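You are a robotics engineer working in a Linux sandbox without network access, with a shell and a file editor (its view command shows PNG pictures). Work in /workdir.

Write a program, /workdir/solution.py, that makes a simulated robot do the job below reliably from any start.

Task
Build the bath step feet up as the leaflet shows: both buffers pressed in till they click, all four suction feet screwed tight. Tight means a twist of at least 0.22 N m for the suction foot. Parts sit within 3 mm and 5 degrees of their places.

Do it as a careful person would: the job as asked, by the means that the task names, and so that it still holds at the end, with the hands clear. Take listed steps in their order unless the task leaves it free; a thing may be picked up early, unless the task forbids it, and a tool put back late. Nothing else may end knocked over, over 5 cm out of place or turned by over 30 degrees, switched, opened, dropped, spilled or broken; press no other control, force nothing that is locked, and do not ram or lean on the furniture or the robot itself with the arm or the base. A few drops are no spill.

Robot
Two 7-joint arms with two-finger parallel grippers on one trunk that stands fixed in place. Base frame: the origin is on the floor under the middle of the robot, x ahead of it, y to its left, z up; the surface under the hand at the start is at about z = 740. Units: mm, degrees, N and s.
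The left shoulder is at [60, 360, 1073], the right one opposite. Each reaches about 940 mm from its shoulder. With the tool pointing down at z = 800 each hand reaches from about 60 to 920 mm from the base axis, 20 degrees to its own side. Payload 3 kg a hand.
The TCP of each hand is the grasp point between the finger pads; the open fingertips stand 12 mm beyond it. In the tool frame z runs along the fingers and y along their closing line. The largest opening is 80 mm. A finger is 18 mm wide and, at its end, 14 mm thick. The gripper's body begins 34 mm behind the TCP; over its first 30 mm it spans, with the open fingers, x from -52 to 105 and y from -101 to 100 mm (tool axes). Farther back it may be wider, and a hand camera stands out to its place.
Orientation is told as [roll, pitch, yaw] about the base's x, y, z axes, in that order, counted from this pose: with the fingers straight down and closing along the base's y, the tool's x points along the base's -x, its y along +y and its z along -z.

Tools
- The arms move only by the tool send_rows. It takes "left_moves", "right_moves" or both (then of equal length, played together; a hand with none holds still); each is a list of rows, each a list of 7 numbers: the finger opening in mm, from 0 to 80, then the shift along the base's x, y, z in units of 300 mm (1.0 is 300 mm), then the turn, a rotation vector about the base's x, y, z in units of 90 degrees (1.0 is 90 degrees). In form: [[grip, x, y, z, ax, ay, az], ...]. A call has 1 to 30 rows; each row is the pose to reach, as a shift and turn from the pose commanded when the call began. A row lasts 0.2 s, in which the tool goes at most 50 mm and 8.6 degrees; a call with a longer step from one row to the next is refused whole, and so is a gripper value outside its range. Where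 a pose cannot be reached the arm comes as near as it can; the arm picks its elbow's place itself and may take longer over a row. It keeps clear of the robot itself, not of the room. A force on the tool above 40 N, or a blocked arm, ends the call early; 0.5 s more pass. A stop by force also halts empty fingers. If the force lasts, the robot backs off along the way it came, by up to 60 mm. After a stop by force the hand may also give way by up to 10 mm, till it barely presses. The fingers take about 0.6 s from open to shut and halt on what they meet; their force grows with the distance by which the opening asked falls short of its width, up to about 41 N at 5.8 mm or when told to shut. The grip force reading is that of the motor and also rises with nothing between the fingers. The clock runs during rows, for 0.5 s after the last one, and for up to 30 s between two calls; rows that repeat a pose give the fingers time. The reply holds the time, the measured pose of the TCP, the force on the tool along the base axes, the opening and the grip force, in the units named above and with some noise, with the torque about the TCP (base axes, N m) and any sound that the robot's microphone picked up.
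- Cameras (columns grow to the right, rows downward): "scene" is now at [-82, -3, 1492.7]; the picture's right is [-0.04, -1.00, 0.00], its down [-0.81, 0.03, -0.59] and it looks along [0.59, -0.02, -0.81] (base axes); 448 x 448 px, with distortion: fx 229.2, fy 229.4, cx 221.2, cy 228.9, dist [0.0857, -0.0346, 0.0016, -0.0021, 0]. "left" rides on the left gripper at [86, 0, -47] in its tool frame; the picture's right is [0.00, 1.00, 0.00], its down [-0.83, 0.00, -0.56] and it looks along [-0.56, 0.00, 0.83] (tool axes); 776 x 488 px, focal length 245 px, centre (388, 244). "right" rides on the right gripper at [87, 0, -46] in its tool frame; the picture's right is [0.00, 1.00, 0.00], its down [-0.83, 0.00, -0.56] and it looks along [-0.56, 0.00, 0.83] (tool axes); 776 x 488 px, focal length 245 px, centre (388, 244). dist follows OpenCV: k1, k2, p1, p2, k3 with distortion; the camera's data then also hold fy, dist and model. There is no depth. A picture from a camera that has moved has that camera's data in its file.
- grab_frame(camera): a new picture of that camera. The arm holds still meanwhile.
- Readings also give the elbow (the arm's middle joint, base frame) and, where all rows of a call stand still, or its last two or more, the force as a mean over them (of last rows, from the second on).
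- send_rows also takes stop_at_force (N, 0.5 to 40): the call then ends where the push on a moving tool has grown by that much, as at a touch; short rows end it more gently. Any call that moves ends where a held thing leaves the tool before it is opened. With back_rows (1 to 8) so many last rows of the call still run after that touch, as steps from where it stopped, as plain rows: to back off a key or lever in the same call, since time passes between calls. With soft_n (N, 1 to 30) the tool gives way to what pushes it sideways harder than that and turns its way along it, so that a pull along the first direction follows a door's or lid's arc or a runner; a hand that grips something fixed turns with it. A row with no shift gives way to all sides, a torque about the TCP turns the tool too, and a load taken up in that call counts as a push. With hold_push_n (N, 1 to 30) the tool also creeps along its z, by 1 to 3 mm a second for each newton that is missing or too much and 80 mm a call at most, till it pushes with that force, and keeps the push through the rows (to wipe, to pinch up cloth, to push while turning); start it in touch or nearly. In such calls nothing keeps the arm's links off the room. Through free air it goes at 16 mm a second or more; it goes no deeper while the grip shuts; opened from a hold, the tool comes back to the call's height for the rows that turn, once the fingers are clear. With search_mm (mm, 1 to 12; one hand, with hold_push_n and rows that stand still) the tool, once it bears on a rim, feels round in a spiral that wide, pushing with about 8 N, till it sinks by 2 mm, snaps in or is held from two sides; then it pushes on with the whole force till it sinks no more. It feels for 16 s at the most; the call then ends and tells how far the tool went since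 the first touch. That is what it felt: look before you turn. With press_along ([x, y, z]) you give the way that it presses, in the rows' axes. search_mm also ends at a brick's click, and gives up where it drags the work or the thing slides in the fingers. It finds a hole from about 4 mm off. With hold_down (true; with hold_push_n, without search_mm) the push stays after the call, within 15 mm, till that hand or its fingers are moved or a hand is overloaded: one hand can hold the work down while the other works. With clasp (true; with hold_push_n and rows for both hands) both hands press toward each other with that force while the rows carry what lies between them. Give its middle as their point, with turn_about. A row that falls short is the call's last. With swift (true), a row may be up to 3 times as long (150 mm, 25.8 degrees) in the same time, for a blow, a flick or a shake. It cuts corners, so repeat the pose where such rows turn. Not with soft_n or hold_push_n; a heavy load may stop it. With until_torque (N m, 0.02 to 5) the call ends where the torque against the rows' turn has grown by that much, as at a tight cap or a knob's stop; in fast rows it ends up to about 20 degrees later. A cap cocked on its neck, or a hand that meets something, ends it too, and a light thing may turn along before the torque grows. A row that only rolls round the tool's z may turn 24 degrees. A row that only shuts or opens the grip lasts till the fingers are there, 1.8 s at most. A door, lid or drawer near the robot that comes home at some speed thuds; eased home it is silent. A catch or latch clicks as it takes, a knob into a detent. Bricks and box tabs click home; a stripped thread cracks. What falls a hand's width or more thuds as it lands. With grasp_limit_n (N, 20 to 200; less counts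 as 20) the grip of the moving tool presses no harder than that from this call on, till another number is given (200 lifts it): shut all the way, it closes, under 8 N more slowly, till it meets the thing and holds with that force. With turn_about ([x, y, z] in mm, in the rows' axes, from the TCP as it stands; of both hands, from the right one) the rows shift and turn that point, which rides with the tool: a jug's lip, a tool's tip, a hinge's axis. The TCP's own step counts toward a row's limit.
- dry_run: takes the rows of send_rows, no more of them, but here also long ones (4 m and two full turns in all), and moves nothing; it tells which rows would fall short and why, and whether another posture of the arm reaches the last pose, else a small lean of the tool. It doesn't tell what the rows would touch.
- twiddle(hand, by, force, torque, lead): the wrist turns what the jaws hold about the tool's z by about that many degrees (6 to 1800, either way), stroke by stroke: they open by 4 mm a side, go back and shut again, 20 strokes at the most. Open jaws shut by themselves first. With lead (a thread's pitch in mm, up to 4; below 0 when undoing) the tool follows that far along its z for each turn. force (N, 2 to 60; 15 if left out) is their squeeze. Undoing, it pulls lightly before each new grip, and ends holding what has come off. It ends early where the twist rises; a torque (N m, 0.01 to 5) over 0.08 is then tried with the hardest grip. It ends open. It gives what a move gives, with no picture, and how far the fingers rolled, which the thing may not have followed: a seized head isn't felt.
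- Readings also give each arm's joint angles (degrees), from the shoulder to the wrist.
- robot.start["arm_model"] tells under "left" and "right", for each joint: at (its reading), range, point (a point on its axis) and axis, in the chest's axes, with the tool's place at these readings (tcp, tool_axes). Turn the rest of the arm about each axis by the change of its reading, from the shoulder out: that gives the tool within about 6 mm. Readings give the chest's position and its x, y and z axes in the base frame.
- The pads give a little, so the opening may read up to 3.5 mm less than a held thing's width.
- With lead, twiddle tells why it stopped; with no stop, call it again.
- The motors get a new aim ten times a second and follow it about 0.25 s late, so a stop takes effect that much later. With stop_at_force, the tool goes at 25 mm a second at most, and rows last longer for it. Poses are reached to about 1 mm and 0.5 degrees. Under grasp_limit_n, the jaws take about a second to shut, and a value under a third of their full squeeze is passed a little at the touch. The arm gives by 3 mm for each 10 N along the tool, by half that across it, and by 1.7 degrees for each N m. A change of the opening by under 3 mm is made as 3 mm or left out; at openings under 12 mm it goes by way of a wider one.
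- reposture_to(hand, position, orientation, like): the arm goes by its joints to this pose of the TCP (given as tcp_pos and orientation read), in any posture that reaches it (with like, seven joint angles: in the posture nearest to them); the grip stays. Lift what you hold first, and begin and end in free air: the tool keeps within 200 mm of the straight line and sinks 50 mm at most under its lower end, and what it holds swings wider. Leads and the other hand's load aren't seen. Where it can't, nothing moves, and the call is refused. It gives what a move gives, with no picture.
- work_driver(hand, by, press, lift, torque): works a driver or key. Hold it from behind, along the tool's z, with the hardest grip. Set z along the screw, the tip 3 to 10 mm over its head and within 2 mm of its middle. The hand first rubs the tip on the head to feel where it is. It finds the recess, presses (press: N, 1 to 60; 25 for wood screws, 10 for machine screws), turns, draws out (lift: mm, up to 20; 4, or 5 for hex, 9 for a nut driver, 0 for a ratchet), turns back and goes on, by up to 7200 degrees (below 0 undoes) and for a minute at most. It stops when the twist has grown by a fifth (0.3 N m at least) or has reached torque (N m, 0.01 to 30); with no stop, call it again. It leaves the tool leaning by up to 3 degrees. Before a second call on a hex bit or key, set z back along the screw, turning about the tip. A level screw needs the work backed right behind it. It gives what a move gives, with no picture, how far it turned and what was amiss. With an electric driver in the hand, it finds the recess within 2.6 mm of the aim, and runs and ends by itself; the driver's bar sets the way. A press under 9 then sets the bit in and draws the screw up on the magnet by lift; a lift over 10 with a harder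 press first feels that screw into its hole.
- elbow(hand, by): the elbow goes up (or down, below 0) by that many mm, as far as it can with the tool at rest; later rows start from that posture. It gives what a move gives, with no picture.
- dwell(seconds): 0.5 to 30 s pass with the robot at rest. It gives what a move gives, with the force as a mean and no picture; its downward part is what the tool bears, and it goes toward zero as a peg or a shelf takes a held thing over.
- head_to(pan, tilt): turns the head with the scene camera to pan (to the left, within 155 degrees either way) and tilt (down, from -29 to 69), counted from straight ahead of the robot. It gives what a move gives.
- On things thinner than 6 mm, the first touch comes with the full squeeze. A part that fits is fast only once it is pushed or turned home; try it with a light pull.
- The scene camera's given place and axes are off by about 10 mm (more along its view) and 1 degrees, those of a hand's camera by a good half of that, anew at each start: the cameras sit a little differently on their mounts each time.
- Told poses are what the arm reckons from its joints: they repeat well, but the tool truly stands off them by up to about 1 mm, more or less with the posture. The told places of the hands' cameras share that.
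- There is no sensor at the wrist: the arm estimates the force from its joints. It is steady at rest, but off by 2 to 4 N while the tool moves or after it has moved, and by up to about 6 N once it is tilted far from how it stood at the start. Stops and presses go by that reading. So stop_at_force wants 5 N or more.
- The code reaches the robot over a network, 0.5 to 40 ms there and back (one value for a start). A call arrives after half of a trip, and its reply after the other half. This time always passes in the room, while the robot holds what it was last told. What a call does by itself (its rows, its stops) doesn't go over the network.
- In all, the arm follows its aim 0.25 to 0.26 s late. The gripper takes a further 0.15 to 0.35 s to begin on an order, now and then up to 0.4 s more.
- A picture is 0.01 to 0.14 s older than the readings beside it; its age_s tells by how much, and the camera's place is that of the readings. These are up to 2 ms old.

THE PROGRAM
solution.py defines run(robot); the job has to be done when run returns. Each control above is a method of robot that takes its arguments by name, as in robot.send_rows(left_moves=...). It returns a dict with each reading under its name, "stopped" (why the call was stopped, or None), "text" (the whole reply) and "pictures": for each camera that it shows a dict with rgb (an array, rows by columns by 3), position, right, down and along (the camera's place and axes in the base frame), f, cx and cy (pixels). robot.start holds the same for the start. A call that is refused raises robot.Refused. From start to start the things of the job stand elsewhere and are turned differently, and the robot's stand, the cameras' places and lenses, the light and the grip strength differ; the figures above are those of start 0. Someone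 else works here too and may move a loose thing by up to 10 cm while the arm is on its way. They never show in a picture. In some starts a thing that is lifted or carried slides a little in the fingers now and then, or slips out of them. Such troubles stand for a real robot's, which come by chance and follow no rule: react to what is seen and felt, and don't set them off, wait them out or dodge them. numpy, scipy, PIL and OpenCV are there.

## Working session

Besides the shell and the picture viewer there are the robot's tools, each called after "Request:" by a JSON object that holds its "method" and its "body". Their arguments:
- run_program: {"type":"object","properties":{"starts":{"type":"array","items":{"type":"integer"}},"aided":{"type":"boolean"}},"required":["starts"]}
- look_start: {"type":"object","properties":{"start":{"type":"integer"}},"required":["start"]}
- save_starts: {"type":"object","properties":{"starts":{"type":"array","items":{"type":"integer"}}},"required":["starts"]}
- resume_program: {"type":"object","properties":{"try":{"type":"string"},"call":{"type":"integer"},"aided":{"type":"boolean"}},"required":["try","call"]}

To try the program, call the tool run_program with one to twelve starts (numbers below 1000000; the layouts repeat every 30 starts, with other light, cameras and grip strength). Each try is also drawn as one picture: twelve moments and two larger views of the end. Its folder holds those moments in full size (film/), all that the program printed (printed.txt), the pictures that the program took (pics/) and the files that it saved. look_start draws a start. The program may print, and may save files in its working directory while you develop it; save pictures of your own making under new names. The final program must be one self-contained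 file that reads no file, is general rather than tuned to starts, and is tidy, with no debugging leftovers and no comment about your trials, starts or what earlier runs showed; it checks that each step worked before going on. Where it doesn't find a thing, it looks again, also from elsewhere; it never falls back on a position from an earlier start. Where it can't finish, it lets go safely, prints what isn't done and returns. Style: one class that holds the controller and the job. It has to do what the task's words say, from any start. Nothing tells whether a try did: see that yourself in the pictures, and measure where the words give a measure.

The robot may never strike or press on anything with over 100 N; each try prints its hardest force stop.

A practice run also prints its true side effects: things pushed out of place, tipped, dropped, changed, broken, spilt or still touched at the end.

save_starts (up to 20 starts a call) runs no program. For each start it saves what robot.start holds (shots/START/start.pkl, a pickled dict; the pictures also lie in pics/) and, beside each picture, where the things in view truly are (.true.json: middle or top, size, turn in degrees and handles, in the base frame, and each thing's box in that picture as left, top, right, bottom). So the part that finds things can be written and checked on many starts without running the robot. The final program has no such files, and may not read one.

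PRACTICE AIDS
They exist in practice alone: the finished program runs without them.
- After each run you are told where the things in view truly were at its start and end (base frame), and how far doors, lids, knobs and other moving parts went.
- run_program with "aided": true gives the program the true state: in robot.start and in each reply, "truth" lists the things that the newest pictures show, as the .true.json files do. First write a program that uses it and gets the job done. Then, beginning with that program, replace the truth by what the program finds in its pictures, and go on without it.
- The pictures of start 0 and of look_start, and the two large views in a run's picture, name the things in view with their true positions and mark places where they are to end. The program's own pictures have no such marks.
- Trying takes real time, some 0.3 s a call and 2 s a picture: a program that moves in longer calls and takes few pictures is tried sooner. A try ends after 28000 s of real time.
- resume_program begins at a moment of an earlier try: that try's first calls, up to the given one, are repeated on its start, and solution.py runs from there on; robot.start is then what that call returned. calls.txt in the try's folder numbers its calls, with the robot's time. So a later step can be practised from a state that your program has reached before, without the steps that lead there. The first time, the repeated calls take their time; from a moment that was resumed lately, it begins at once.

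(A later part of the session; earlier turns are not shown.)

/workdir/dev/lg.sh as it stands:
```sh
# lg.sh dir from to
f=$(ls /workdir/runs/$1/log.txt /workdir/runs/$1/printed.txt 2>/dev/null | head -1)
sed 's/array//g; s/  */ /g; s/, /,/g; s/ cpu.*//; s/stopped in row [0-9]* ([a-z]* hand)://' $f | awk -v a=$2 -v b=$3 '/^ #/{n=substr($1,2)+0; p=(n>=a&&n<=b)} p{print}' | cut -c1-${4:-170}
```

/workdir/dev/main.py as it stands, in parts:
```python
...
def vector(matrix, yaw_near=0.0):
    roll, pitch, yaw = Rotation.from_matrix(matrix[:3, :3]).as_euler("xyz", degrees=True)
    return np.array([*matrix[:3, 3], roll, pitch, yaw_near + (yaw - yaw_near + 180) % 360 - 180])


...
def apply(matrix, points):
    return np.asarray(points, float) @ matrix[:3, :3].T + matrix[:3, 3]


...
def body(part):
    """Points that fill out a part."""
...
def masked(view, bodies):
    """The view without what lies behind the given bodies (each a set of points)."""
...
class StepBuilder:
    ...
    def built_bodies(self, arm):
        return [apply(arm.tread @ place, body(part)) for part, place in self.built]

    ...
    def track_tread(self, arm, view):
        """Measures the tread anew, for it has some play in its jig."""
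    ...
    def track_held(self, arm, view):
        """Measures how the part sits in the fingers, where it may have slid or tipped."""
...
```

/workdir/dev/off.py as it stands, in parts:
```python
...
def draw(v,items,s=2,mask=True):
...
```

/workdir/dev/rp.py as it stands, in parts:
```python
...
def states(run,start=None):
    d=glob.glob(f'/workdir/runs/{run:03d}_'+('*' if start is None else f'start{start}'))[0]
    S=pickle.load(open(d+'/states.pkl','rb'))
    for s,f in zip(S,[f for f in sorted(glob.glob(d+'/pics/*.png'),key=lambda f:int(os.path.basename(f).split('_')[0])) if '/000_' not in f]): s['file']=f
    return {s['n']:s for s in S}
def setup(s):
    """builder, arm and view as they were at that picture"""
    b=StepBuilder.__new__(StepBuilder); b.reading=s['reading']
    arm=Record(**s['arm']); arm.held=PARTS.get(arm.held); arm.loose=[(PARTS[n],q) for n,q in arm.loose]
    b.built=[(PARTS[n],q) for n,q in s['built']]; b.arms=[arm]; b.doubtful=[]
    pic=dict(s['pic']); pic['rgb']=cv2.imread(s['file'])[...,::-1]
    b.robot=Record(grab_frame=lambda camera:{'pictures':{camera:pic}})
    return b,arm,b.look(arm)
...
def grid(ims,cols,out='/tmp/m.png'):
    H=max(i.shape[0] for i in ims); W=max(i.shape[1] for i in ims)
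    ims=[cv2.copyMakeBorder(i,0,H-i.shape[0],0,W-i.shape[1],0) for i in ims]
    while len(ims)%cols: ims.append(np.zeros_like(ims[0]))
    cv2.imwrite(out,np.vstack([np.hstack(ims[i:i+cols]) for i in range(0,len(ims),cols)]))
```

```bash
cd /workdir && sed -n 430,1000p dev/main.py
```

```text
    for place, support in sorted(fits, key=lambda result: -result[1]):
        if support > 0.35 and all(np.linalg.norm(place[:2, 3] - other[:2, 3]) > 20 for other in found):
            found.append(place)
    return found


def fit_loose(view, part, place, heights):
    """Fits a part that stands at one of the heights, the likeliest first, on this line of sight."""
    shape, sight = shape_of(part), place[:3, 3] - view.camera[:3, 3]
    fits = []
    for rank, level in enumerate(heights):
        guess = pose(*sight * (level - place[2, 3]) / sight[2]) @ place
        if part.span:
            found, support = fit(view, shape, scan(view, shape, guess, (3, 3, 0, 0, 0, 1), 7),
                                 (5, 5, 2, 0, 1, 2))
        else:
            found, support = fit(view, shape, scan(view, shape, guess, (6, 6, 0, 0, 0, 0), 13),
                                 (5, 5, 0, 0, 0, 0))
        fits.append((found, support - 0.04 * rank))
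    return max(fits, key=lambda result: result[1])


def calibrate(views, sightings):
    """From several views of the tread: the correction of the camera's mount, and the tread's place."""
    def relative(view, values):
        return inv(view.told @ pose(*values[:6])) @ pose(*values[6:9], yaw=values[9])

    def corner_gaps(values):
        return np.concatenate([
            (pixels(view, apply(relative(view, values), corners))
             - pixels(view, apply(inv(view.camera) @ place, corners))).ravel()
            for view, place in zip(views, sightings)])

    def edge_gaps(values):
        return np.concatenate([misfit(view, matched, relative(view, values))
                               for view, matched in zip(views, matches)])

    corners = [(x, y, TREAD.boss_top) for x, y in RODS + SOCKETS]
    values = np.r_[np.zeros(6), vector(sightings[0])[[0, 1, 2, 5]]]
    values = least_squares(corner_gaps, values, loss="soft_l1").x
    for reach in (3, 2, 1.5):
        matches = [match_edges(view, tread_edges, view.camera @ relative(view, values), reach)
                   for view in views]
        values = least_squares(edge_gaps, values, loss="cauchy", f_scale=reach / 5).x
    return pose(*values[:6]), pose(*values[6:9], yaw=values[9])


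# -------------------------------------------------------------------------------- the job

class StepBuilder:
    """Drives the two arms and builds the step. Setbacks are raised as RuntimeError."""

    def __init__(self, robot):
        self.robot = robot
        self.reading = dict(robot.start)
        self.clicked = False
        self.built = []     # (part, its place in the tread's frame)
        self.doubtful = []  # places where a part was seen from afar, but not from close by
        self.arms = [self.new_arm(name) for name in ("right", "left")]

    def new_arm(self, name):
        aim = np.array([*self.reading[f"{name}_tcp_pos"], *self.reading[f"{name}_orientation"]])
        mount = inv(pose(*aim)) @ camera_pose(self.reading["pictures"][name])
        return Record(name=name, side=SIDE[name], aim=aim, opening=80.0, mount=mount,
                      correction=np.eye(4), tread=None, loose=[], parked=False,
                      held=None, in_hand=None, taken_from=None)

    # The arms

    def measured(self, arm):
        now = pose(*self.reading[f"{arm.name}_tcp_pos"], *self.reading[f"{arm.name}_orientation"])
        return vector(now, arm.aim[5])

    def force(self, arm):
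        return np.array(self.reading[f"{arm.name}_ft_force"])

    def move(self, arm, *targets, opening=None, pace=45, spin=8, rest=0, **options):
        """Goes through the targets at so many mm and degrees a row. False if it was stopped."""
        arm.opening = arm.opening if opening is None else min(opening, 80)
        path = [arm.aim]
        for target in targets:
            gap = target - path[-1]
            count = np.ceil(max(np.linalg.norm(gap[:3]) / pace, np.linalg.norm(gap[3:]) / spin))
            path += list(np.linspace(path[-1], target, int(count) + 1)[1:])
        path = (path[1:] or path) + path[-1:] * rest
        for first in range(0, len(path), 30):
            rows = [self.row(arm, place) for place in path[first:first + 30]]
            reply = self.robot.send_rows(**{f"{arm.name}_moves": rows}, **options)
            self.reading.update(reply)
            self.clicked |= any(line.startswith("heard") and ("snap" in line or "click" in line)
                                for line in reply["text"].splitlines())
            if reply["stopped"]:
                arm.aim = self.measured(arm)
                if arm.held and "left the tool" in reply["stopped"]:
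                    part, arm.held = arm.held, None
                    raise RuntimeError(f"the {part.name} slipped out of the fingers")
                return False
            arm.aim = path[first:first + 30][-1]
        return True

    @staticmethod
    def row(arm, place):
        turn = Rotation.from_matrix((pose(*place) @ inv(pose(*arm.aim)))[:3, :3])
        values = [arm.opening, *(place - arm.aim)[:3] / 300, *turn.as_rotvec(degrees=True) / 90]
        return [float(value) for value in values]

    def go(self, arm, *targets, **options):
        """A move through free air, which has to arrive."""
        arrived = self.move(arm, *targets, **options)
        if not arrived or np.linalg.norm((self.measured(arm) - arm.aim)[:3]) > 6:
            arm.aim = self.measured(arm)
            raise RuntimeError(f"the {arm.name} hand did not get to where it was sent")

    def travel(self, arm, target, opening=None):
        """Up, across over the rods, and down; the other arm gets out of the way first."""
        for other in self.arms:
            if other is not arm and not other.parked:
                self.park(other)
        arm.parked = False
        self.fly(arm, target, opening)

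    @staticmethod
    def level(arm):
        return (TABLE + MAT if arm.tread is None else arm.tread[2, 3]) + TRAVEL

    def fly(self, arm, target, opening=None):
        gap = target - arm.aim
        near = np.linalg.norm(gap[:2]) < 10 and np.linalg.norm(gap[3:]) < 5
        over = [raised(place, max(self.level(arm) - place[2], 0)) for place in (arm.aim, target) if not near]
        self.go(arm, *over, target, opening=opening, rest=1)

    def park(self, arm):
        treads = [other.tread for other in self.arms if other.tread is not None]
        middle = treads[0][1, 3] if treads else 0
        self.fly(arm, np.array([520, middle + arm.side * 480, TABLE + 270, 0, 0, 0]), opening=80)
        arm.parked = True

    def feel_down(self, arm, z, pace=4):
        """Lowers the hand to that height or till it touches. Tells how far over z it ended."""
        self.move(arm, raised(arm.aim, z - self.measured(arm)[2]), pace=pace, stop_at_force=TOUCH)
        return self.measured(arm)[2] - z

    def press(self, arm, lowest, slide=0, done=lambda: False):
        """Pushes down, that far in one slide and then by steps, till the push is firm, the TCP is
        that low or it is done. Takes the load off again and tells the height reached."""
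        unloaded = self.force(arm)
        going = slide <= 0 or self.move(arm, raised(arm.aim, -slide), pace=5, rest=1)
        for _ in range(40):
            spare = FIRM - np.linalg.norm(self.force(arm) - unloaded)
            left = self.measured(arm)[2] - lowest
            if not going or spare < 3 or left < 2 or done():
                break
            going = self.move(arm, raised(arm.aim, -min(spare / STIFFNESS, left, 9)), pace=4, rest=2)
        reached = self.measured(arm)[2]
        self.move(arm, raised(arm.aim, reached - arm.aim[2]), pace=8)
        return reached

    def creep_to(self, arm, goal, heights):
        """Comes down on the goal by stages, each of which takes out what the last one left."""
        self.go(arm, raised(goal, heights[0]), pace=10)
        for last, height in zip(heights, heights[1:]):
            error = raised(goal, last) - self.measured(arm)
            self.go(arm, raised(arm.aim + error, height - last), pace=5)

    # Looking

    def look(self, arm):
        picture = self.robot.grab_frame(camera=arm.name)["pictures"][arm.name]
        view = make_view(picture, arm.correction)
        view.hand = view.told @ inv(arm.mount)
        boxes = finger_boxes(self.reading[f"{arm.name}_opening"]) + HAND_BOXES[:1]
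        return masked(view, [apply(view.hand, box_points(*box)) for box in boxes])

    def built_bodies(self, arm):
        return [apply(arm.tread @ place, body(part)) for part, place in self.built]

    def find_tread(self, arm):
        middle = np.mean([self.robot.start[f"{name}_tcp_pos"] for name in SIDE], 0)
        for dy, dx in product((0, -170, 170, -340, 340), (-30, 90, -130)):
            self.travel(arm, np.array([middle[0] + dx, middle[1] + dy, TABLE + 240, 0, 0, 0]))
            place = spot_tread(self.look(arm), TABLE + MAT)
            if place is not None:
                return place
        raise RuntimeError("the tread is nowhere to be seen")

    def calibrate_arm(self, arm, tread):
        """Looks at the tread from several sides, to learn how the camera truly sits."""
        views, sightings = [], []
        for offset in ((0, 0, 185, 0, 0, -80), (30, 0, 200, 0, 32, 0), (0, 0, 185, 0, 0, 80),
                       (-60, 0, 200, 0, -15, 0), (20, 30, 210, 0, 20, -50), (20, -30, 210, 0, 20, 50)):
            self.travel(arm, np.r_[tread[:3, 3], 0, 0, 0] + offset)
            view = self.look(arm)
            place = spot_tread(view, tread[2, 3])
            if place is not None:
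                turned = abs(vector(inv(tread) @ place)[5]) > 90
                views.append(view)
                sightings.append(place @ pose(yaw=180 * turned))
            if len(views) == 4:
                arm.correction, arm.tread = calibrate(views, sightings)
                return
        raise RuntimeError(f"the {arm.name} camera does not show the tread well enough")

    def track_tread(self, arm, view):
        """Measures the tread anew, for it has some play in its jig."""
        held = [apply(view.hand @ arm.in_hand, body(arm.held))] if arm.held else []
        view = masked(view, self.built_bodies(arm) + held)
        guess = scan(view, tread_edges, arm.tread, (3, 3, 0, 0, 0, 1), steps=7)
        place, support = max((fit(view, tread_edges, arm.tread, (1, 1, 0.1, 0, 0, 0.4), start)
                              for start in (arm.tread, guess)), key=lambda result: result[1])
        if support < 0.25:
            raise RuntimeError("the tread is not where it was")
        arm.tread = pose(*place[:2, 3], arm.tread[2, 3], yaw=vector(place)[5])
        return place

    def track_held(self, arm, view):
        """Measures how the part sits in the fingers, where it may have slid or tipped."""
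        shape = shape_of(arm.held)
        pads = pose(*inv(arm.in_hand)[:3, 3])

        def shape_about_pads(eye):
            edges = shape(eye + pads[:3, 3])
            return np.c_[edges[:, :3] - pads[:3, 3], edges[:, 3:]]

        before = view.hand @ arm.in_hand @ pads
        place, support = fit(view, shape_about_pads, before, (1, 1, 0.5, 0.3, 0.7, 0.1))
        guess = scan(view, shape_about_pads, before, (12, 0, 12, 0, 24, 0), steps=25)
        slid, slid_support = fit(view, shape_about_pads, guess, (2, 1, 2, 0.3, 3, 0.1))
        if slid_support > support + 0.08:
            place, support = slid, slid_support
        if support < 0.25:
            raise RuntimeError(f"the {arm.held.name} does not sit right in the fingers")
        arm.in_hand = inv(view.hand) @ place @ inv(pads)

    def survey(self, arm, dx, dy):
        """Looks over the table from beside the tread and notes the loose parts there."""
        x, y, mat = arm.tread[:3, 3]
        self.travel(arm, np.array([x + dx, y + arm.side * dy, mat + 235, 0, 0, 0]), opening=80)
        view = masked(self.look(arm), self.built_bodies(arm))
        wanted = [part for part, places in STEPS
                  if sum(done is part for done, _ in self.built) < len(places)]
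        arm.loose = [(part, place) for part in wanted for place in spot_parts(view, part, mat)]

    def find(self, part):
        """The arm that is to take a part of this kind, and that part's place."""
        arms = sorted(self.arms, key=lambda arm: not any(seen is part for seen, _ in arm.loose))
        for (dx, dy), arm in product(((-30, 290), (-90, 380), (40, 180), (-60, 20)), arms):
            self.survey(arm, dx, dy)
            places = [place for seen, place in arm.loose
                      if seen is part and arm.side * (place[1, 3] - arm.tread[1, 3]) > -160]
            if places:
                return arm, min(places, key=lambda place: sum(
                    np.linalg.norm((place - other)[:2, 3]) < 8 for other in self.doubtful))
        raise RuntimeError(f"no {part.name} is to be seen")

    # Taking a part

    def obstacles(self, arm, leave_out=None):
        """Sets of points that the hand must keep clear of."""
        fixed = [segment((*rod, TREAD.floor), (*rod, TREAD.rod_top + 4), 8)[:, :3] for rod in RODS]
        fixed += [rectangle(*TREAD.outer, TREAD.rim, 8)[:, :3]]
        x, y, mat = arm.tread[:3, 3]
        leaflet = box_points((x + 230, y - 220, mat), (x + 235, y + 260, mat + 120), step=20)
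        loose = [apply(place, body(part)) for part, place in arm.loose
                 if leave_out is None or np.linalg.norm(place[:2, 3] - leave_out[:2, 3]) > 15]
        return [apply(arm.tread, points) for points in fixed] + [leaflet] + loose + self.built_bodies(arm)

    def plan_grasp(self, arm, part, place):
        """The hand's pose for holding a part at that place, turned to have most room."""
        obstacles = self.obstacles(arm, leave_out=place)
        boxes = HAND_BOXES + finger_boxes(part.width + 18)
        plans = []
        for turn in (0, 180) if part.span else range(0, 360, 15):
            grasp = vector(place @ pose(yaw=turn) @ pose(*part.grip))
            grasp[2] = max(grasp[2], arm.tread[2, 3] + tip_depth(grasp[4]) + 2)
            low, high = YAW_RANGE[arm.name]
            if low <= grasp[5] <= high:
                to_hand = inv(pose(*grasp))
                crowding = sum(max(20 - clearance(boxes, apply(to_hand, points)), 0) ** 2
                               for points in obstacles)
                plans.append((crowding + 0.3 * abs(grasp[5]), grasp))
        return min(plans, key=lambda plan: plan[0])[1]

    def take(self, part):
        """Finds a part of this kind and grips it. Gives the arm that holds it."""
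        arm, place = self.find(part)
        grasp = self.plan_grasp(arm, part, place)
        to_grasp = inv(place) @ pose(*grasp)
        self.travel(arm, raised(grasp, 50), opening=part.width + 18)
        place = self.confirm(arm, self.look(arm), part, place, levels(part, arm.tread[2, 3]))
        grasp = vector(place @ to_grasp, grasp[5])
        self.go(arm, raised(grasp, 35))
        if self.feel_down(arm, grasp[2], pace=5) > 5:
            self.doubtful.append(place)
            raise RuntimeError(f"something is in the way of the fingers at the {part.name}")
        self.move(arm, opening=0)
        if abs(self.reading[f"{arm.name}_opening"] - (part.width - 1.5)) > 3.5:
            raise RuntimeError(f"the fingers did not close on the {part.name}")
        view = self.look(arm)
        place = self.confirm(arm, view, part, place, [place[2, 3]])
        x, _, z, _, pitch, _ = vector(inv(view.hand) @ place @ pose(yaw=vector(to_grasp)[5]))
        arm.held, arm.in_hand, arm.taken_from = part, pose(x, 0, z, 0, pitch, 0), grasp
        return arm

    def confirm(self, arm, view, part, place, heights):
        """The part's place from close by, if it is still there."""
        found, support = fit_loose(masked(view, self.built_bodies(arm)), part, place, heights)
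        if support < 0.27:
            self.doubtful.append(place)
            raise RuntimeError(f"the {part.name} is no longer where it was")
        return found

    def let_go(self, arm):
        """Sets down what the hand holds where it came from, opens and rises."""
        try:
            if arm.held:
                self.fly(arm, raised(arm.taken_from, 30))
                self.feel_down(arm, arm.taken_from[2] - 8, pace=3)
        except RuntimeError as setback:
            print(f"While setting down: {setback}.")
        arm.held = None
        self.move(arm, opening=max(arm.opening, self.reading[f"{arm.name}_opening"] + 16))
        self.rise(arm)

    def rise(self, arm):
        self.move(arm, raised(arm.aim, max(self.level(arm) - arm.aim[2], 0)))

    # Putting it in its place

    def line_up(self, arm, seat, height):
        """Holds the part at that height over its seat. Gives the hand's pose with the part seated."""
        goal = vector(arm.tread @ seat @ inv(arm.in_hand))
        for _ in range(3):
            self.travel(arm, raised(goal, height))
            view = self.look(arm)
            self.track_held(arm, view)
            seen = vector(self.track_tread(arm, view) @ seat @ inv(arm.in_hand), goal[5])
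            last, goal = goal, seen + self.measured(arm) - vector(view.hand, goal[5])
            if np.abs(goal - last).max() < 3:
                break
        return goal

    def jiggle(self, arm):
        """With a light push, feels round for the hole where the part has caught."""
        middle = raised(arm.aim, -2.5)
        swing = 0.7 if arm.held.span else 0
        circles = [middle + k / 24 * np.array([1.8 * np.cos(k * 0.8), 1.8 * np.sin(k * 0.8), 0,
                                               0, 0, swing * np.sin(k * 1.3)]) for k in range(25)]
        self.move(arm, *circles, middle)

    def put_on(self, arm, part, seat):
        """Slides the held part onto its rods or into its socket, as far as the grip can take it.
        Tells how far over its seat that leaves it."""
        entry = (TREAD.socket_top if part is BUFFER else TREAD.rod_top) - part.seat
        for _ in range(3):
            goal = self.line_up(arm, seat, entry + 18)
            self.creep_to(arm, goal, entry + np.array([12, 7, 3]))
            if self.start_tube(arm, goal[2] + entry) if part is TUBE else self.sink(arm, goal[2] + part.proud):
                return self.measured(arm)[2] - goal[2]
        raise RuntimeError(f"the {part.name} does not go on")

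    def sink(self, arm, z):
        """Lowers a part that fits loosely till the TCP is at z. False if it stays caught."""
        for _ in range(3):
            if self.feel_down(arm, z - 3, pace=3) < 5.5:
                return True
            self.jiggle(arm)
        return False

    def start_tube(self, arm, z):
        """Forces a tube, which meets its rod with the TCP at z, down till the palm nears the rod."""
        if self.press(arm, z - 12) > z - 5 and self.move(arm, raised(arm.aim, 8), stop_at_force=TOUCH):
            return False
        lowest = arm.tread[2, 3] + TREAD.rod_top - HAND_BOXES[0][0][2] + 8
        self.press(arm, lowest + 12, slide=arm.aim[2] - lowest)
        return True

    def over_seat(self, arm, part, seat):
        """Looks how far over its seat a part is. None if the seat is empty."""
        view = masked(self.look(arm), [])
        shape, place = shape_of(part), arm.tread @ seat
        guesses = [scan(view, shape, place @ pose(z=z), (2, 2, 0, 0, 0, 0), steps=5)
                   for z in np.arange(0, part.proud + 3, 4)]
        found, support = max((fit(view, shape, guess, (1, 1, 2, 0.3, 0.3, 0.3)) for guess in guesses),
                             key=lambda result: result[1])
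        return found[2, 3] - place[2, 3] if support > 0.33 else None

    def place(self, part, seat):
        """Takes a part and puts it on. Gives the arm and how far over its seat the part is."""
        for _ in range(8):
            try:
                arm = self.take(part)
                grasp = self.plan_grasp(arm, part, arm.tread @ seat)
                turned = pose(*seat[:3, 3], yaw=vector(inv(arm.tread) @ pose(*grasp))[5])
                return arm, self.put_on(arm, part, turned)
            except RuntimeError as setback:
                print(f"Trying again: {setback}.")
            arm = next(arm for arm in self.arms if not arm.parked)
            at_seat = not arm.held and np.linalg.norm(arm.aim[:2] - (arm.tread @ seat)[:2, 3]) < 40
            self.let_go(arm)
            proud = self.over_seat(arm, part, seat) if at_seat else None
            if proud is not None:
                return arm, proud
        raise RuntimeError(f"the {part.name} could not be put on")

    def click_home(self, arm, seat):
        """Presses a buffer with the shut fingertips till it clicks."""
        top = apply(arm.tread @ seat, (0, 0, BUFFER.height + BUFFER.proud))
        touch = np.r_[top + [0, 0, FINGERTIP[1]], 0, 0, arm.aim[5]]
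        for dx in (0, 3, -3):
            if self.clicked:
                break
            self.go(arm, raised(arm.aim, touch[2] + 8 - arm.aim[2]))
            self.go(arm, raised(touch, 8) + [dx, 0, 0, 0, 0, 0], opening=0, rest=4)
            self.feel_down(arm, touch[2] - 4, pace=3)
            self.press(arm, touch[2] - 8, done=lambda: self.clicked)
        if not self.clicked:
            raise RuntimeError("a buffer did not click")

    def push_home(self, arm, seat, proud):
        """Pushes a tube down its rod from above, with the fingertips astride the rod and the hand
        leaning, so that the rod passes the palm."""
        lean = 40
        home = vector(arm.tread @ seat @ pose(z=TUBE.height + tip_depth(lean), pitch=lean, yaw=90 * arm.side))
        clear = max(TREAD.rod_top - TUBE.seat - TUBE.height, proud) + 20
        self.go(arm, raised(arm.aim, home[2] + clear - arm.aim[2]))
        self.go(arm, raised(home, clear), opening=14)
        self.feel_down(arm, home[2] + proud - 2, pace=5)
        if self.press(arm, home[2] - 6, slide=arm.aim[2] - home[2]) > home[2] + 3:
            raise RuntimeError("a leg tube does not go all the way down")

    def screw_tight(self, arm, seat):
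        """Turns a foot down clockwise, half a turn a stroke, till two tries running meet its stop."""
        x, y, z = apply(arm.tread @ seat, FOOT.grip[:3])
        full, turned, stops, start = 360 * THREAD.turns, 0, 0, 90
        while stops < 2:
            if turned > 1.5 * full:
                raise RuntimeError("a suction foot does not get tight")
            height = z + FOOT.proud - THREAD.pitch * min(turned, full) / 360
            self.go(arm, np.array([x, y, height, 0, 0, start]), spin=23)
            self.move(arm, opening=0)
            if abs(self.reading[f"{arm.name}_opening"] - (FOOT.width - 1.5)) > 3.5:
                raise RuntimeError("the fingers did not close on the suction foot")
            end = np.array([x, y, height - 2 - THREAD.pitch * (start + 90) / 360, 0, 0, -90])
            spin = 23 if 180 < turned + start + 90 < full - 120 else 6 if stops else 10
            free = self.move(arm, raised(arm.aim, -2), end, spin=spin, until_torque=TIGHT)
            stroke = start - self.measured(arm)[5]
            turned += stroke
            stops = 0 if free else stops + 1 if stroke < 20 else 1
            start = 90 if free else arm.aim[5] + 10
            self.move(arm, opening=FOOT.width + 12)
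        if turned < full - 360:
            raise RuntimeError("a suction foot is stuck before it is down")

    def mount(self, part, x, y, yaw):
        self.clicked = False
        seat = pose(x, y, part.seat, yaw=yaw)
        arm, proud = self.place(part, seat)
        arm.held = None
        self.move(arm, opening=part.width + 16)
        if part is BUFFER:
            self.click_home(arm, seat)
        elif part is TUBE:
            self.push_home(arm, seat, proud)
        elif part is FOOT:
            self.screw_tight(arm, seat)
        self.rise(arm)
        self.over_seat(arm, part, seat)
        self.built.append((part, seat))

    def run(self):
        jobs = [(part, place) for part, places in STEPS for place in places]
        try:
            tread = self.find_tread(self.arms[0])
            for arm in self.arms:
                self.calibrate_arm(arm, tread)
                self.survey(arm, -30, 290)
            for part, place in jobs:
                self.mount(part, *place)
        except (RuntimeError, self.robot.Refused) as failure:
            print(f"Stopped: {failure}. Not done:", ", ".join(part.name for part, _ in jobs[len(self.built):]))
        for arm in self.arms:
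            if not arm.parked:
                self.let_go(arm)
                self.park(arm)


def run(robot):
    StepBuilder(robot).run()
```

```bash
cd /workdir/dev && cat off.py t11.py && sh lg.sh 019_start5 250 300 200
```

```text
import pickle,sys,time,glob,os
from main import *
import main
np.set_printoptions(precision=2,suppress=True,linewidth=200,legacy='1.25')
def load(p): return pickle.load(open(p,'rb'))
def mk(p,hand,corr=np.eye(4),opening=None,handpose=None):
    v=make_view(p,corr)
    r=p.get('reading')
    H=handpose if handpose is not None else pose(*r[hand+'_tcp_pos'],*r[hand+'_orientation'])
    o=opening if opening is not None else r[hand+'_opening']
    v.hand=H
    return masked(v,[apply(H,box_points(*b)) for b in finger_boxes(o)+HAND_BOXES[:1]])
def draw(v,items,s=2,mask=True):
    im=v.rgb[...,::-1].copy()
    if mask: im[v.free==0]=(im[v.free==0]*0.6+np.array([60,0,60])).clip(0,255).astype(np.uint8)
    im=cv2.resize(im,None,fx=s,fy=s,interpolation=cv2.INTER_CUBIC)
    for shape,pl in items:
        P,uv,n=visible_edges(v,shape,pl)
        if not len(P): continue
        e=edge_strength(v,uv[None],n)[0]
        for (u,w),k in zip(uv,e): cv2.circle(im,(int(round((u+.5)*s-.5)),int(round((w+.5)*s-.5))),1,(0,255,0) if k>.4 else (0,0,255),-1)
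    return im
from rp import *
import collections
R=collections.defaultdict(list)
for run,st in [(18,2)]+[(19,k) for k in (4,5,6,7)]:
    S=states(run,st)
    for n,s in S.items():
        if not s['who'].startswith('line_up'): continue
        b,arm,v=setup(s)
        if len(b.built)<6: continue
        b.track_held(arm,v); T=b.track_tread(arm,v)
        held=apply(v.hand@arm.in_hand,[0,0,arm.held.height/2])
        tr=s['truth']; th=min([t for t in tr if t['name']==arm.held.name],key=lambda t:np.linalg.norm(np.array(t['centre'])-held))
        eh=held-th['centre']
        rods=apply(T,[(x,y,0) for x,y in RODS])[:,:2]
        er=[]
        for t in tr:
            c=np.array(t['centre'][:2]); d=rods-c; k=np.argmin(np.linalg.norm(d,axis=1))
            if t['name']=='leg tube' and np.linalg.norm(d[k])<6: er.append(d[k])
        if not er: continue
        e=np.mean(er,0)
        R[arm.held.name,len(b.built)].append(np.r_[e-eh[:2]])
        if arm.held.span: print(st,n,arm.held.name,len(b.built),'tread err',e,len(er),'held err',eh,'rel',e-eh[:2],'yaw',round(vector(T)[5],2))
for k,v in R.items(): print(k,np.mean(v,0),np.std(v,0))
 #250 PIC 59 take<place
* confirm ('cross brace',([ 649.7 ,-443.34,764.58,0. ,-0.07,-0.24]),([0.71]),'TRUE [650.0,-443.0,766.0] yaw0.0 tilt0')
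* take ('cross brace',([ 2.03,0. ,-7.04,0. ,-8.07,0. ]))
 #251 t369.6 travel<line_up r [557.9 -160.3 895.6] [0.1 7.8 -0.4] F[-0.1 -0.4 1.6] T[0.01 0.0 0.0] o27.4
 #252 PIC 60 line_up<put_on
* track_held ('cross brace',([ 2.1 ,-0.21,-7.23,0. ,-8.17,0.12]),([0.65,0.65]),([ 558.85,-160.42,892.04]),'TRUE [559.0,-160.0,890.0] yaw0.0 tilt0')
* track_tread (([560.4 ,-42.96,754.03,0. ,0. ,-0.2 ]),([0.53,0.53]))
 #253 t370.9 creep_to<put_on r [558.3 -157.7 889.6] [0.1 7.8 -0.4] F[-0.3 -1.6 1.6] T[0.13 0.02 -0.03] o27.4
 #254 t371.8 creep_to<put_on r [559.6 -157.5 885.0] [0.1 8.3 -0.4] F[-0.1 -1.2 0.5] T[0.12 0.11 -0.1] o27.4
 #255 t372.5 creep_to<put_on r [558.7 -158.7 880.3] [0.1 8.3 -0.4] F[-0.2 0.1 1.8] T[-0.06 0.12 0.0] o27.4
 #256 t373.7 feel_down<sink r [559.4 -158.5 877.7] [0.1 8.2 -0.4] F[-1.2 -0.1 2.1] T[-0.02 -0.05 -0.01] o27.4  touch
 #257 t379.4 jiggle<sink r [559.0 -159.5 874.4] [-0.1 8.0 -0.3] F[-0.7 -4.0 1.2] T[0.25 -0.13 0.21] o27.4
 #258 t381.6 feel_down<sink r [559.4 -159.5 857.9] [-0.2 8.3 -0.4] F[0.5 -4.0 2.5] T[0.07 0.1 0.1] o27.4  touch
 #259 t387.4 jiggle<sink r [559.1 -159.5 855.1] [-0.1 8.3 -0.4] F[1.9 -4.0 0.4] T[0.09 -0.04 0.22] o27.4
 #260 t388.6 feel_down<sink r [559.5 -159.5 851.2] [-0.1 8.3 -0.4] F[-0.1 -4.4 2.8] T[0.01 -0.04 0.11] o27.4  touch
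 #261 t394.3 jiggle<sink r [559.3 -159.5 848.8] [-0.2 8.0 -0.6] F[1.1 -4.2 2.6] T[0.05 -0.02 0.19] o27.4
 #262 t395.4 travel<line_up r [558.1 -156.3 895.5] [0.3 7.9 -0.4] F[-0.5 -0.1 -2.6] T[0.07 0.03 -0.04] o27.4
 #263 PIC 61 line_up<put_on
* track_held ('cross brace',([ 1.86,-0.11,-7.12,0.2 ,-2.19,0.05]),([0.25,0.6 ]),([ 559.18,-156.29,891.66]),'TRUE [560.0,-156.0,890.0] yaw0.0 tilt6')
* track_tread (([560.16,-42.69,753.96,0. ,0. ,-0.3 ]),([0.53,0.53]))
 #264 t397.6 travel<line_up r [557.5 -157.0 895.9] [-0.1 1.9 -0.5] F[0.3 -1.1 0.1] T[0.15 0.16 0.13] o27.4
 #265 PIC 62 line_up<put_on
* track_held ('cross brace',([ 1.68,-0.18,-7.21,0.17,-2.27,0. ]),([0.62,0.62]),([ 558.89,-157.07,892.78]),'TRUE [560.0,-157.0,891.0] yaw0.0 tilt0')
* track_tread (([559.97,-42.25,754.28,0. ,0. ,-0.46]),([0.55,0.55]))
 #266 t398.9 creep_to<put_on r [557.4 -155.9 889.7] [-0.1 1.9 -0.5] F[0.6 -0.5 0.6] T[0.22 0.12 0.15] o27.4
 #267 t399.8 creep_to<put_on r [556.7 -157.4 883.7] [-0.1 2.5 -0.5] F[0.7 -0.1 -0.5] T[0.12 0.27 0.09] o27.4
 #268 t400.5 creep_to<put_on r [558.0 -157.4 880.8] [-0.1 2.4 -0.5] F[1.3 -0.4 -0.8] T[0.12 0.37 0.04] o27.4
 #269 t401.7 feel_down<sink r [558.9 -157.0 877.0] [-0.1 2.2 -0.5] F[1.6 0.3 -1.5] T[0.01 0.39 0.03] o27.4  touch
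 #270 t407.4 jiggle<sink r [558.9 -156.6 877.0] [-0.1 2.0 -0.4] F[1.7 0.1 2.0] T[-0.07 0.03 -0.04] o27.4
 #271 t408.5 feel_down<sink r [558.6 -156.8 877.0] [-0.1 2.0 -0.4] F[0.7 0.1 -0.4] T[-0.03 0.22 0.0] o27.4  touch
 #272 t414.2 jiggle<sink r [559.9 -157.8 877.1] [-0.1 2.2 -1.0] F[-0.2 -2.2 2.9] T[-0.13 0.0 -0.25] o27.4
 #273 t415.2 feel_down<sink r [558.8 -157.8 876.9] [-0.1 2.2 -1.0] F[0.7 -0.2 -0.9] T[0.0 0.18 -0.02] o27.4  touch
 #274 t421.0 jiggle<sink r [559.6 -157.7 876.8] [-0.1 2.1 -1.0] F[0.1 -3.1 3.6] T[-0.02 0.06 -0.16] o27.4
 #275 t421.9 travel<line_up r [556.7 -155.6 895.2] [-0.1 2.1 0.1] F[-0.4 0.4 -0.2] T[-0.02 -0.04 0.08] o27.4
 #276 PIC 63 line_up<put_on
* track_held ('cross brace',([ 1.66,-0.16,-6.97,0.1 ,-2.13,-0.05]),([0.6,0.6]),([ 558.12,-155.84,891.94]),'TRUE [559.0,-155.0,890.0] yaw0.0 tilt0')
* track_tread (([560.08,-42.76,754.3 ,0. ,0. ,-0.45]),([0.54,0.54]))
 #277 t423.2 creep_to<put_on r [557.8 -156.8 890.5] [-0.1 2.0 0.1] F[-0.2 0.5 0.8] T[0.12 0.03 0.1] o27.4
 #278 t424.1 creep_to<put_on r [557.1 -156.9 883.6] [-0.1 2.1 -0.4] F[-0.3 1.3 1.3] T[-0.04 0.04 0.18] o27.4
 #279 t424.8 creep_to<put_on r [558.4 -158.0 880.7] [-0.1 2.1 -0.4] F[-0.7 1.2 1.8] T[-0.15 0.01 0.07] o27.4
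 #280 t426.1 feel_down<sink r [558.5 -158.2 876.5] [-0.1 2.1 -0.6] F[0.7 -0.8 0.7] T[-0.06 0.2 -0.01] o27.4  touch
 #281 t431.8 jiggle<sink r [558.4 -158.8 873.9] [0.0 2.1 -0.3] F[2.0 -4.5 0.3] T[0.23 0.28 -0.09] o27.4
 #282 t433.5 feel_down<sink r [558.7 -158.7 865.1] [0.1 1.8 -0.3] F[0.0 -1.6 0.6] T[0.17 0.17 -0.04] o27.4  touch
 #283 t439.2 jiggle<sink r [559.3 -158.8 864.5] [0.1 1.8 -0.3] F[-0.1 -5.4 4.7] T[0.18 -0.04 0.1] o27.4
 #284 t440.4 feel_down<sink r [558.7 -158.8 862.9] [0.1 2.0 -0.4] F[-1.0 -3.2 0.0] T[0.14 0.1 0.14] o27.4  touch
 #285 t446.1 jiggle<sink r [558.2 -158.9 860.3] [-0.1 2.4 -0.4] F[0.0 -3.7 -0.7] T[0.23 0.06 0.11] o27.4
* put_on FAILED [0.54 0.54]
Trying again: the cross brace does not go on.
 #286 t449.4 let_go<place r [648.8 -442.1 802.6] [-0.1 8.2 -0.2] F[-0.7 -0.6 -1.2] T[0.04 -0.08 0.08] o27.4
 #287 t452.4 feel_down<let_go r [648.7 -442.1 772.5] [-0.1 8.2 -0.2] F[0.7 -1.0 0.5] T[0.16 0.28 0.11] o27.4  touch
 #288 t453.5 let_go<place r [648.7 -442.1 772.6] [-0.1 8.2 -0.2] F[0.6 -0.9 0.7] T[0.15 0.28 0.12] o43.3
 #289 t454.8 rise<let_go r [648.0 -441.9 943.6] [0.0 8.2 -0.2] F[0.7 -1.0 -1.2] T[0.08 -0.07 -0.04] o43.3
 #290 t456.3 travel<survey r [530.0 -332.7 989.3] [-0.1 0.1 -0.1] F[1.4 -0.3 -1.9] T[0.06 0.14 0.01] o79.9
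 #291 PIC 64 survey<find
* survey cros(648,-442) suct(569,-249) suct(478,-418) suct(479,-334) suct(479,-249)
 #292 t458.9 travel<take r [648.5 -442.0 820.0] [0.2 8.2 -0.2] F[-0.4 -1.7 -0.2] T[0.18 0.08 0.06] o45.9
 #293 PIC 65 take<place
* confirm ('cross brace',([ 649.05,-442.1 ,764.86,0. ,0.18,-0.17]),([0.76,0.55,0.24]),'TRUE [650.0,-442.0,766.0] yaw0.0 tilt0')
 #294 t459.7 take<place r [648.6 -441.9 807.5] [0.2 8.2 -0.2] F[0.7 -1.6 1.4] T[0.27 0.11 0.13] o45.9
 #295 t461.6 feel_down<take r [649.5 -442.2 773.9] [0.2 8.2 -0.3] F[-3.2 -2.1 2.5] T[0.17 -0.17 0.02] o45.9
 #296 t463.2 take<place r [649.6 -442.1 772.9] [0.2 8.2 -0.2] F[-2.7 -2.0 1.6] T[0.17 -0.15 0.03] o27.4
 #297 PIC 66 take<place
* confirm ('cross brace',([ 649.43,-442.26,764.65,0. ,-0. ,-0.17]),([0.69]),'TRUE [650.0,-442.0,766.0] yaw0.0 tilt0')
* take ('cross brace',([ 1.26,0. ,-8.06,0. ,-8.24,0. ]))
 #298 t466.6 travel<line_up r [559.5 -157.6 895.9] [0.2 8.2 -0.3] F[-0.2 0.4 0.0] T[-0.02 -0.01 0.08] o27.4
 #299 PIC 67 line_up<put_on
* track_held ('cross brace',([ 1.27,-0.17,-8.33,-0.03,-8.46,0.09]),([0.64,0.64]),([ 559.45,-157.81,891.44]),'TRUE [560.0,-157.0,889.0] yaw0.0 tilt0')
* track_tread (([560.11,-41.89,754. ,0. ,0. ,-0.37]),([0.53,0.53]))
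 #300 t467.8 creep_to<put_on r [559.6 -156.7 890.1] [0.2 8.3 -0.3] F[-0.7 0.7 -0.7] T[0.01 -0.01 0.02] o27.4
```

```bash
cd /workdir/dev; ls ../runs; nproc; free -g
```

```text
002_start1
003_start1
004_start0
005_start0
006_start1
007_start1
008_start1
009_start1
010_start1
011_start1
012_start0
013_start0
014_start0
015_start2
016_start2
016_start3
017_start2
018_start2
019_start0
019_start1
019_start3
019_start4
019_start5
019_start6
019_start7
019_start8
2
               total        used        free      shared  buff/cache   available
Mem:               3           0           3           0           0           3
Swap:              0           0           0
```

```bash
cd /workdir/dev && cat > t12.py <<'E'
from rp import *
S=states(19,5)
s=S[299]
b,arm,v=setup(s)
print(vector(arm.correction), vector(arm.tread))
b.track_held(arm,v)
held=[apply(v.hand@arm.in_hand, body(arm.held))]
vm=masked(v,b.built_bodies(arm)+held)
T=b.track_tread(arm,v)
for t in s['truth']:
    if t['name'] in('leg tube',) or 'tread' in t['name']: print(t['name'],t['centre'],t.get('yaw'))
cv2.imwrite('/tmp/m.png',draw(vm,[(tread_edges,T)],2))
E
python t12.py
```

```text
[ 0.96 -2.59  1.38  0.22  0.61  0.32] [560.08 -42.76 753.99   0.     0.    -0.45]
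leg tube [629.0, 71.0, 791.0] -61.0
leg tube [493.0, 71.0, 791.0] -135.0
leg tube [493.0, -159.0, 791.0] -30.0
leg tube [629.0, -159.0, 791.0] -89.0
```

View /tmp/m.png

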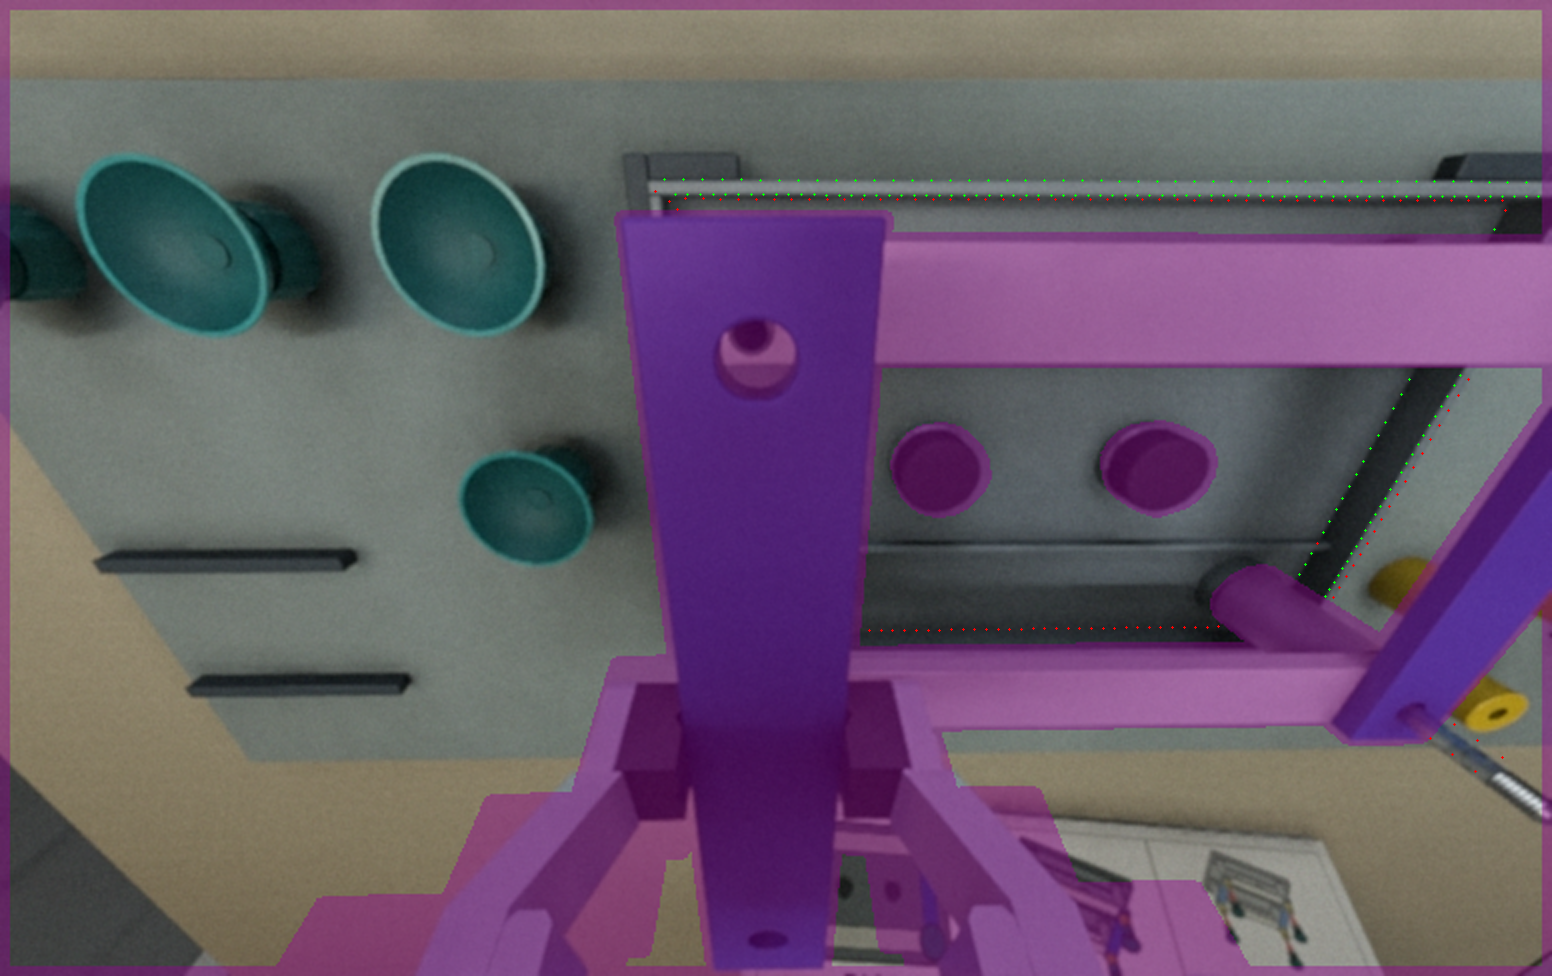

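```bash
cd /workdir/dev && cat > t13.py <<'E'
from rp import *
S=states(19,5)
for n,s in S.items():
    if 195<n<330: print(n,s['who'],len(s['built']),np.round(s['arm']['aim']))
S8=states(19,8)
b,arm,v=setup(S8[175])
ims=[cv2.resize(v.rgb[...,::-1],None,fx=1,fy=1)]
ns=[n for n,s in S.items() if s['who'].startswith('over_seat')]
for n in (ns[6],ns[8],ns[9]):
    b,arm,v=setup(S[n]); ims.append(v.rgb[...,::-1].copy())
grid(ims,2)
E
python t13.py; grep -n "push_home" ../runs/019_start4/printed.txt | sed 's/  */ /g' | cut -c1-150 | head -24
```

```text
198 take<place 6 [582. 288. 769.  -0.  28.   0.]
200 line_up<put_on 6 [628. -56. 894.  -0.  28.  90.]
207 over_seat<mount 6 [629. -57. 942.   0.  28.  90.]
209 survey<find 7 [530. 246. 987.   0.   0.   0.]
211 take<place 7 [583. 354. 819.   0.  28.  -0.]
215 take<place 7 [582. 354. 769.  -0.  28.   0.]
217 line_up<put_on 7 [492. -56. 894.   0.  28.  90.]
224 over_seat<mount 7 [493. -57. 942.   0.  28.  90.]
227 survey<find 8 [ 529. -335.  989.    0.    0.    0.]
229 take<place 8 [ 650. -377.  820.    0.    8.   -0.]
233 take<place 8 [ 649. -377.  772.    0.    8.   -0.]
235 line_up<put_on 8 [558.  70. 896.   0.   8.  -0.]
242 over_seat<mount 8 [558.  69. 944.   0.   8.   0.]
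244 survey<find 9 [ 530. -336.  989.    0.    0.    0.]
246 take<place 9 [ 649. -443.  819.    0.    8.   -0.]
250 take<place 9 [ 649. -443.  772.    0.    8.   -0.]
252 line_up<put_on 9 [ 558. -161.  895.    0.    8.   -0.]
263 line_up<put_on 9 [ 559. -158.  895.   -0.    8.   -0.]
265 line_up<put_on 9 [ 558. -158.  896.   -0.    2.   -0.]
276 line_up<put_on 9 [ 558. -157.  895.   -0.    2.   -0.]
291 survey<find 9 [ 530. -333.  989.    0.    0.    0.]
293 take<place 9 [ 648. -442.  820.   -0.    8.   -0.]
297 take<place 9 [ 649. -442.  773.    0.    8.   -0.]
299 line_up<put_on 9 [ 559. -158.  896.    0.    8.   -0.]
310 over_seat<mount 9 [ 560. -158.  944.   -0.    9.   -1.]
313 survey<find 10 [530. 246. 987.   0.   0.   0.]
315 take<place 10 [699. 161. 822.   0.   0.   0.]
319 take<place 10 [700. 161. 771.   0.   0.   0.]
321 line_up<put_on 10 [ 492. -159.  906.    0.   -0.    0.]
328 over_seat<mount 10 [ 493. -159.  942.    0.    0.    0.]
122: #93 t143.3 push_home<mount l [493.0 -159.7 903.2] [-0.4 -0.1 0.1] F[-1.9 0.5 0.3] T[-0.09 -0.23 0.12] o43.7
123: #94 t146.5 push_home<mount l [492.4 -158.9 903.2] [-0.2 40.2 89.9] F[-2.3 0.3 1.3] T[-0.08 -0.24 0.15] o13.7
124: #95 t148.7 feel_down<push_home l [493.0 -159.5 865.6] [-0.3 40.1 89.6] F[-3.2 0.5 5.5] T[0.04 -0.27 0.17] o13.7
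125: #96 t150.8 press<push_home l [493.3 -159.4 834.9] [-0.2 40.2 89.7] F[-3.4 1.0 8.6] T[0.05 -0.1 0.15] o13.9
126: #97 t152.3 press<push_home l [493.1 -160.0 831.0] [-0.4 40.4 89.6] F[-4.7 1.5 18.3] T[0.07 -0.16 0.31] o13.9
127: #98 t153.7 press<push_home l [493.3 -159.6 830.9] [-0.4 40.5 89.6] F[-7.5 3.5 29.0] T[0.06 -0.06 0.32] o13.9
128: #99 t154.8 press<push_home l [494.6 -158.3 830.9] [-0.2 40.6 89.7] F[-3.2 1.5 3.3] T[-0.09 -0.09 0.19] o13.7 stopped in row 4 (left hand): the fo
129: #100 t155.6 press<push_home l [494.7 -158.6 830.9] [-0.4 40.6 89.6] F[-3.6 2.3 4.7] T[-0.12 -0.08 0.17] o13.7
161: #123 t186.8 push_home<mount l [628.6 -161.1 902.7] [-0.6 -0.4 -0.2] F[-2.3 -0.7 0.3] T[0.01 -0.23 -0.01] o44.1
162: #124 t189.9 push_home<mount l [629.4 -160.0 903.3] [-0.1 40.1 90.0] F[-3.0 -0.2 0.1] T[-0.01 -0.23 0.15] o14.3
163: #125 t192.3 feel_down<push_home l [628.7 -160.1 867.9] [0.0 40.0 89.8] F[-2.8 -0.8 1.8] T[0.17 -0.19 0.29] o14.3 stopped in row 8 (left hand): to
164: #126 t194.7 press<push_home l [629.0 -160.5 838.1] [-0.2 40.2 89.7] F[-6.0 0.4 12.9] T[0.18 -0.11 0.19] o14.7
165: #127 t196.2 press<push_home l [629.2 -160.6 831.1] [-0.2 40.2 89.7] F[-7.1 1.9 15.5] T[0.28 -0.1 0.15] o14.7
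166: #128 t197.5 press<push_home l [629.3 -160.6 831.0] [-0.2 40.3 89.6] F[-10.4 4.3 25.1] T[0.26 -0.03 0.17] o14.7
167: #129 t198.9 press<push_home l [629.3 -160.6 831.0] [-0.3 40.5 89.6] F[-10.1 4.2 31.6] T[0.25 0.04 0.13] o14.7
168: #130 t200.0 press<push_home l [629.4 -160.6 831.0] [-0.4 40.5 89.6] F[-11.5 4.9 34.9] T[0.31 0.06 0.19] o14.7
169: #131 t201.2 press<push_home l [628.5 -159.9 831.1] [-0.1 40.0 89.8] F[-2.2 -0.7 1.7] T[0.1 -0.2 0.2] o14.3
201: #154 t229.9 push_home<mount l [493.5 69.4 903.4] [0.5 -0.1 0.0] F[-1.6 0.0 -0.4] T[-0.12 -0.24 0.02] o44.1
202: #155 t233.0 push_home<mount l [493.5 70.2 902.9] [-0.1 40.2 90.3] F[-3.1 -1.4 1.0] T[-0.01 -0.18 0.25] o14.3
203: #156 t235.1 feel_down<push_home l [493.8 70.2 867.1] [-0.1 40.2 90.0] F[0.1 -0.9 5.8] T[-0.11 -0.07 0.05] o14.1
204: #157 t237.3 press<push_home l [494.6 70.0 835.6] [-0.2 40.3 89.9] F[-2.5 -0.3 11.0] T[-0.13 -0.09 0.16] o14.3
205: #158 t238.8 press<push_home l [494.8 70.0 831.1] [-0.2 40.4 89.9] F[-6.4 1.1 22.1] T[-0.28 -0.16 0.3] o13.9
206: #159 t240.2 press<push_home l [494.9 71.0 830.6] [-0.2 40.5 89.9] F[-7.2 2.9 34.3] T[-0.27 -0.04 0.3] o13.9
207: #160 t241.1 press<push_home l [496.0 71.1 831.0] [0.0 40.6 90.0] F[-4.8 2.5 5.0] T[-0.09 -0.18 0.19] o14.5 stopped in row 2 (left hand): the forc
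```

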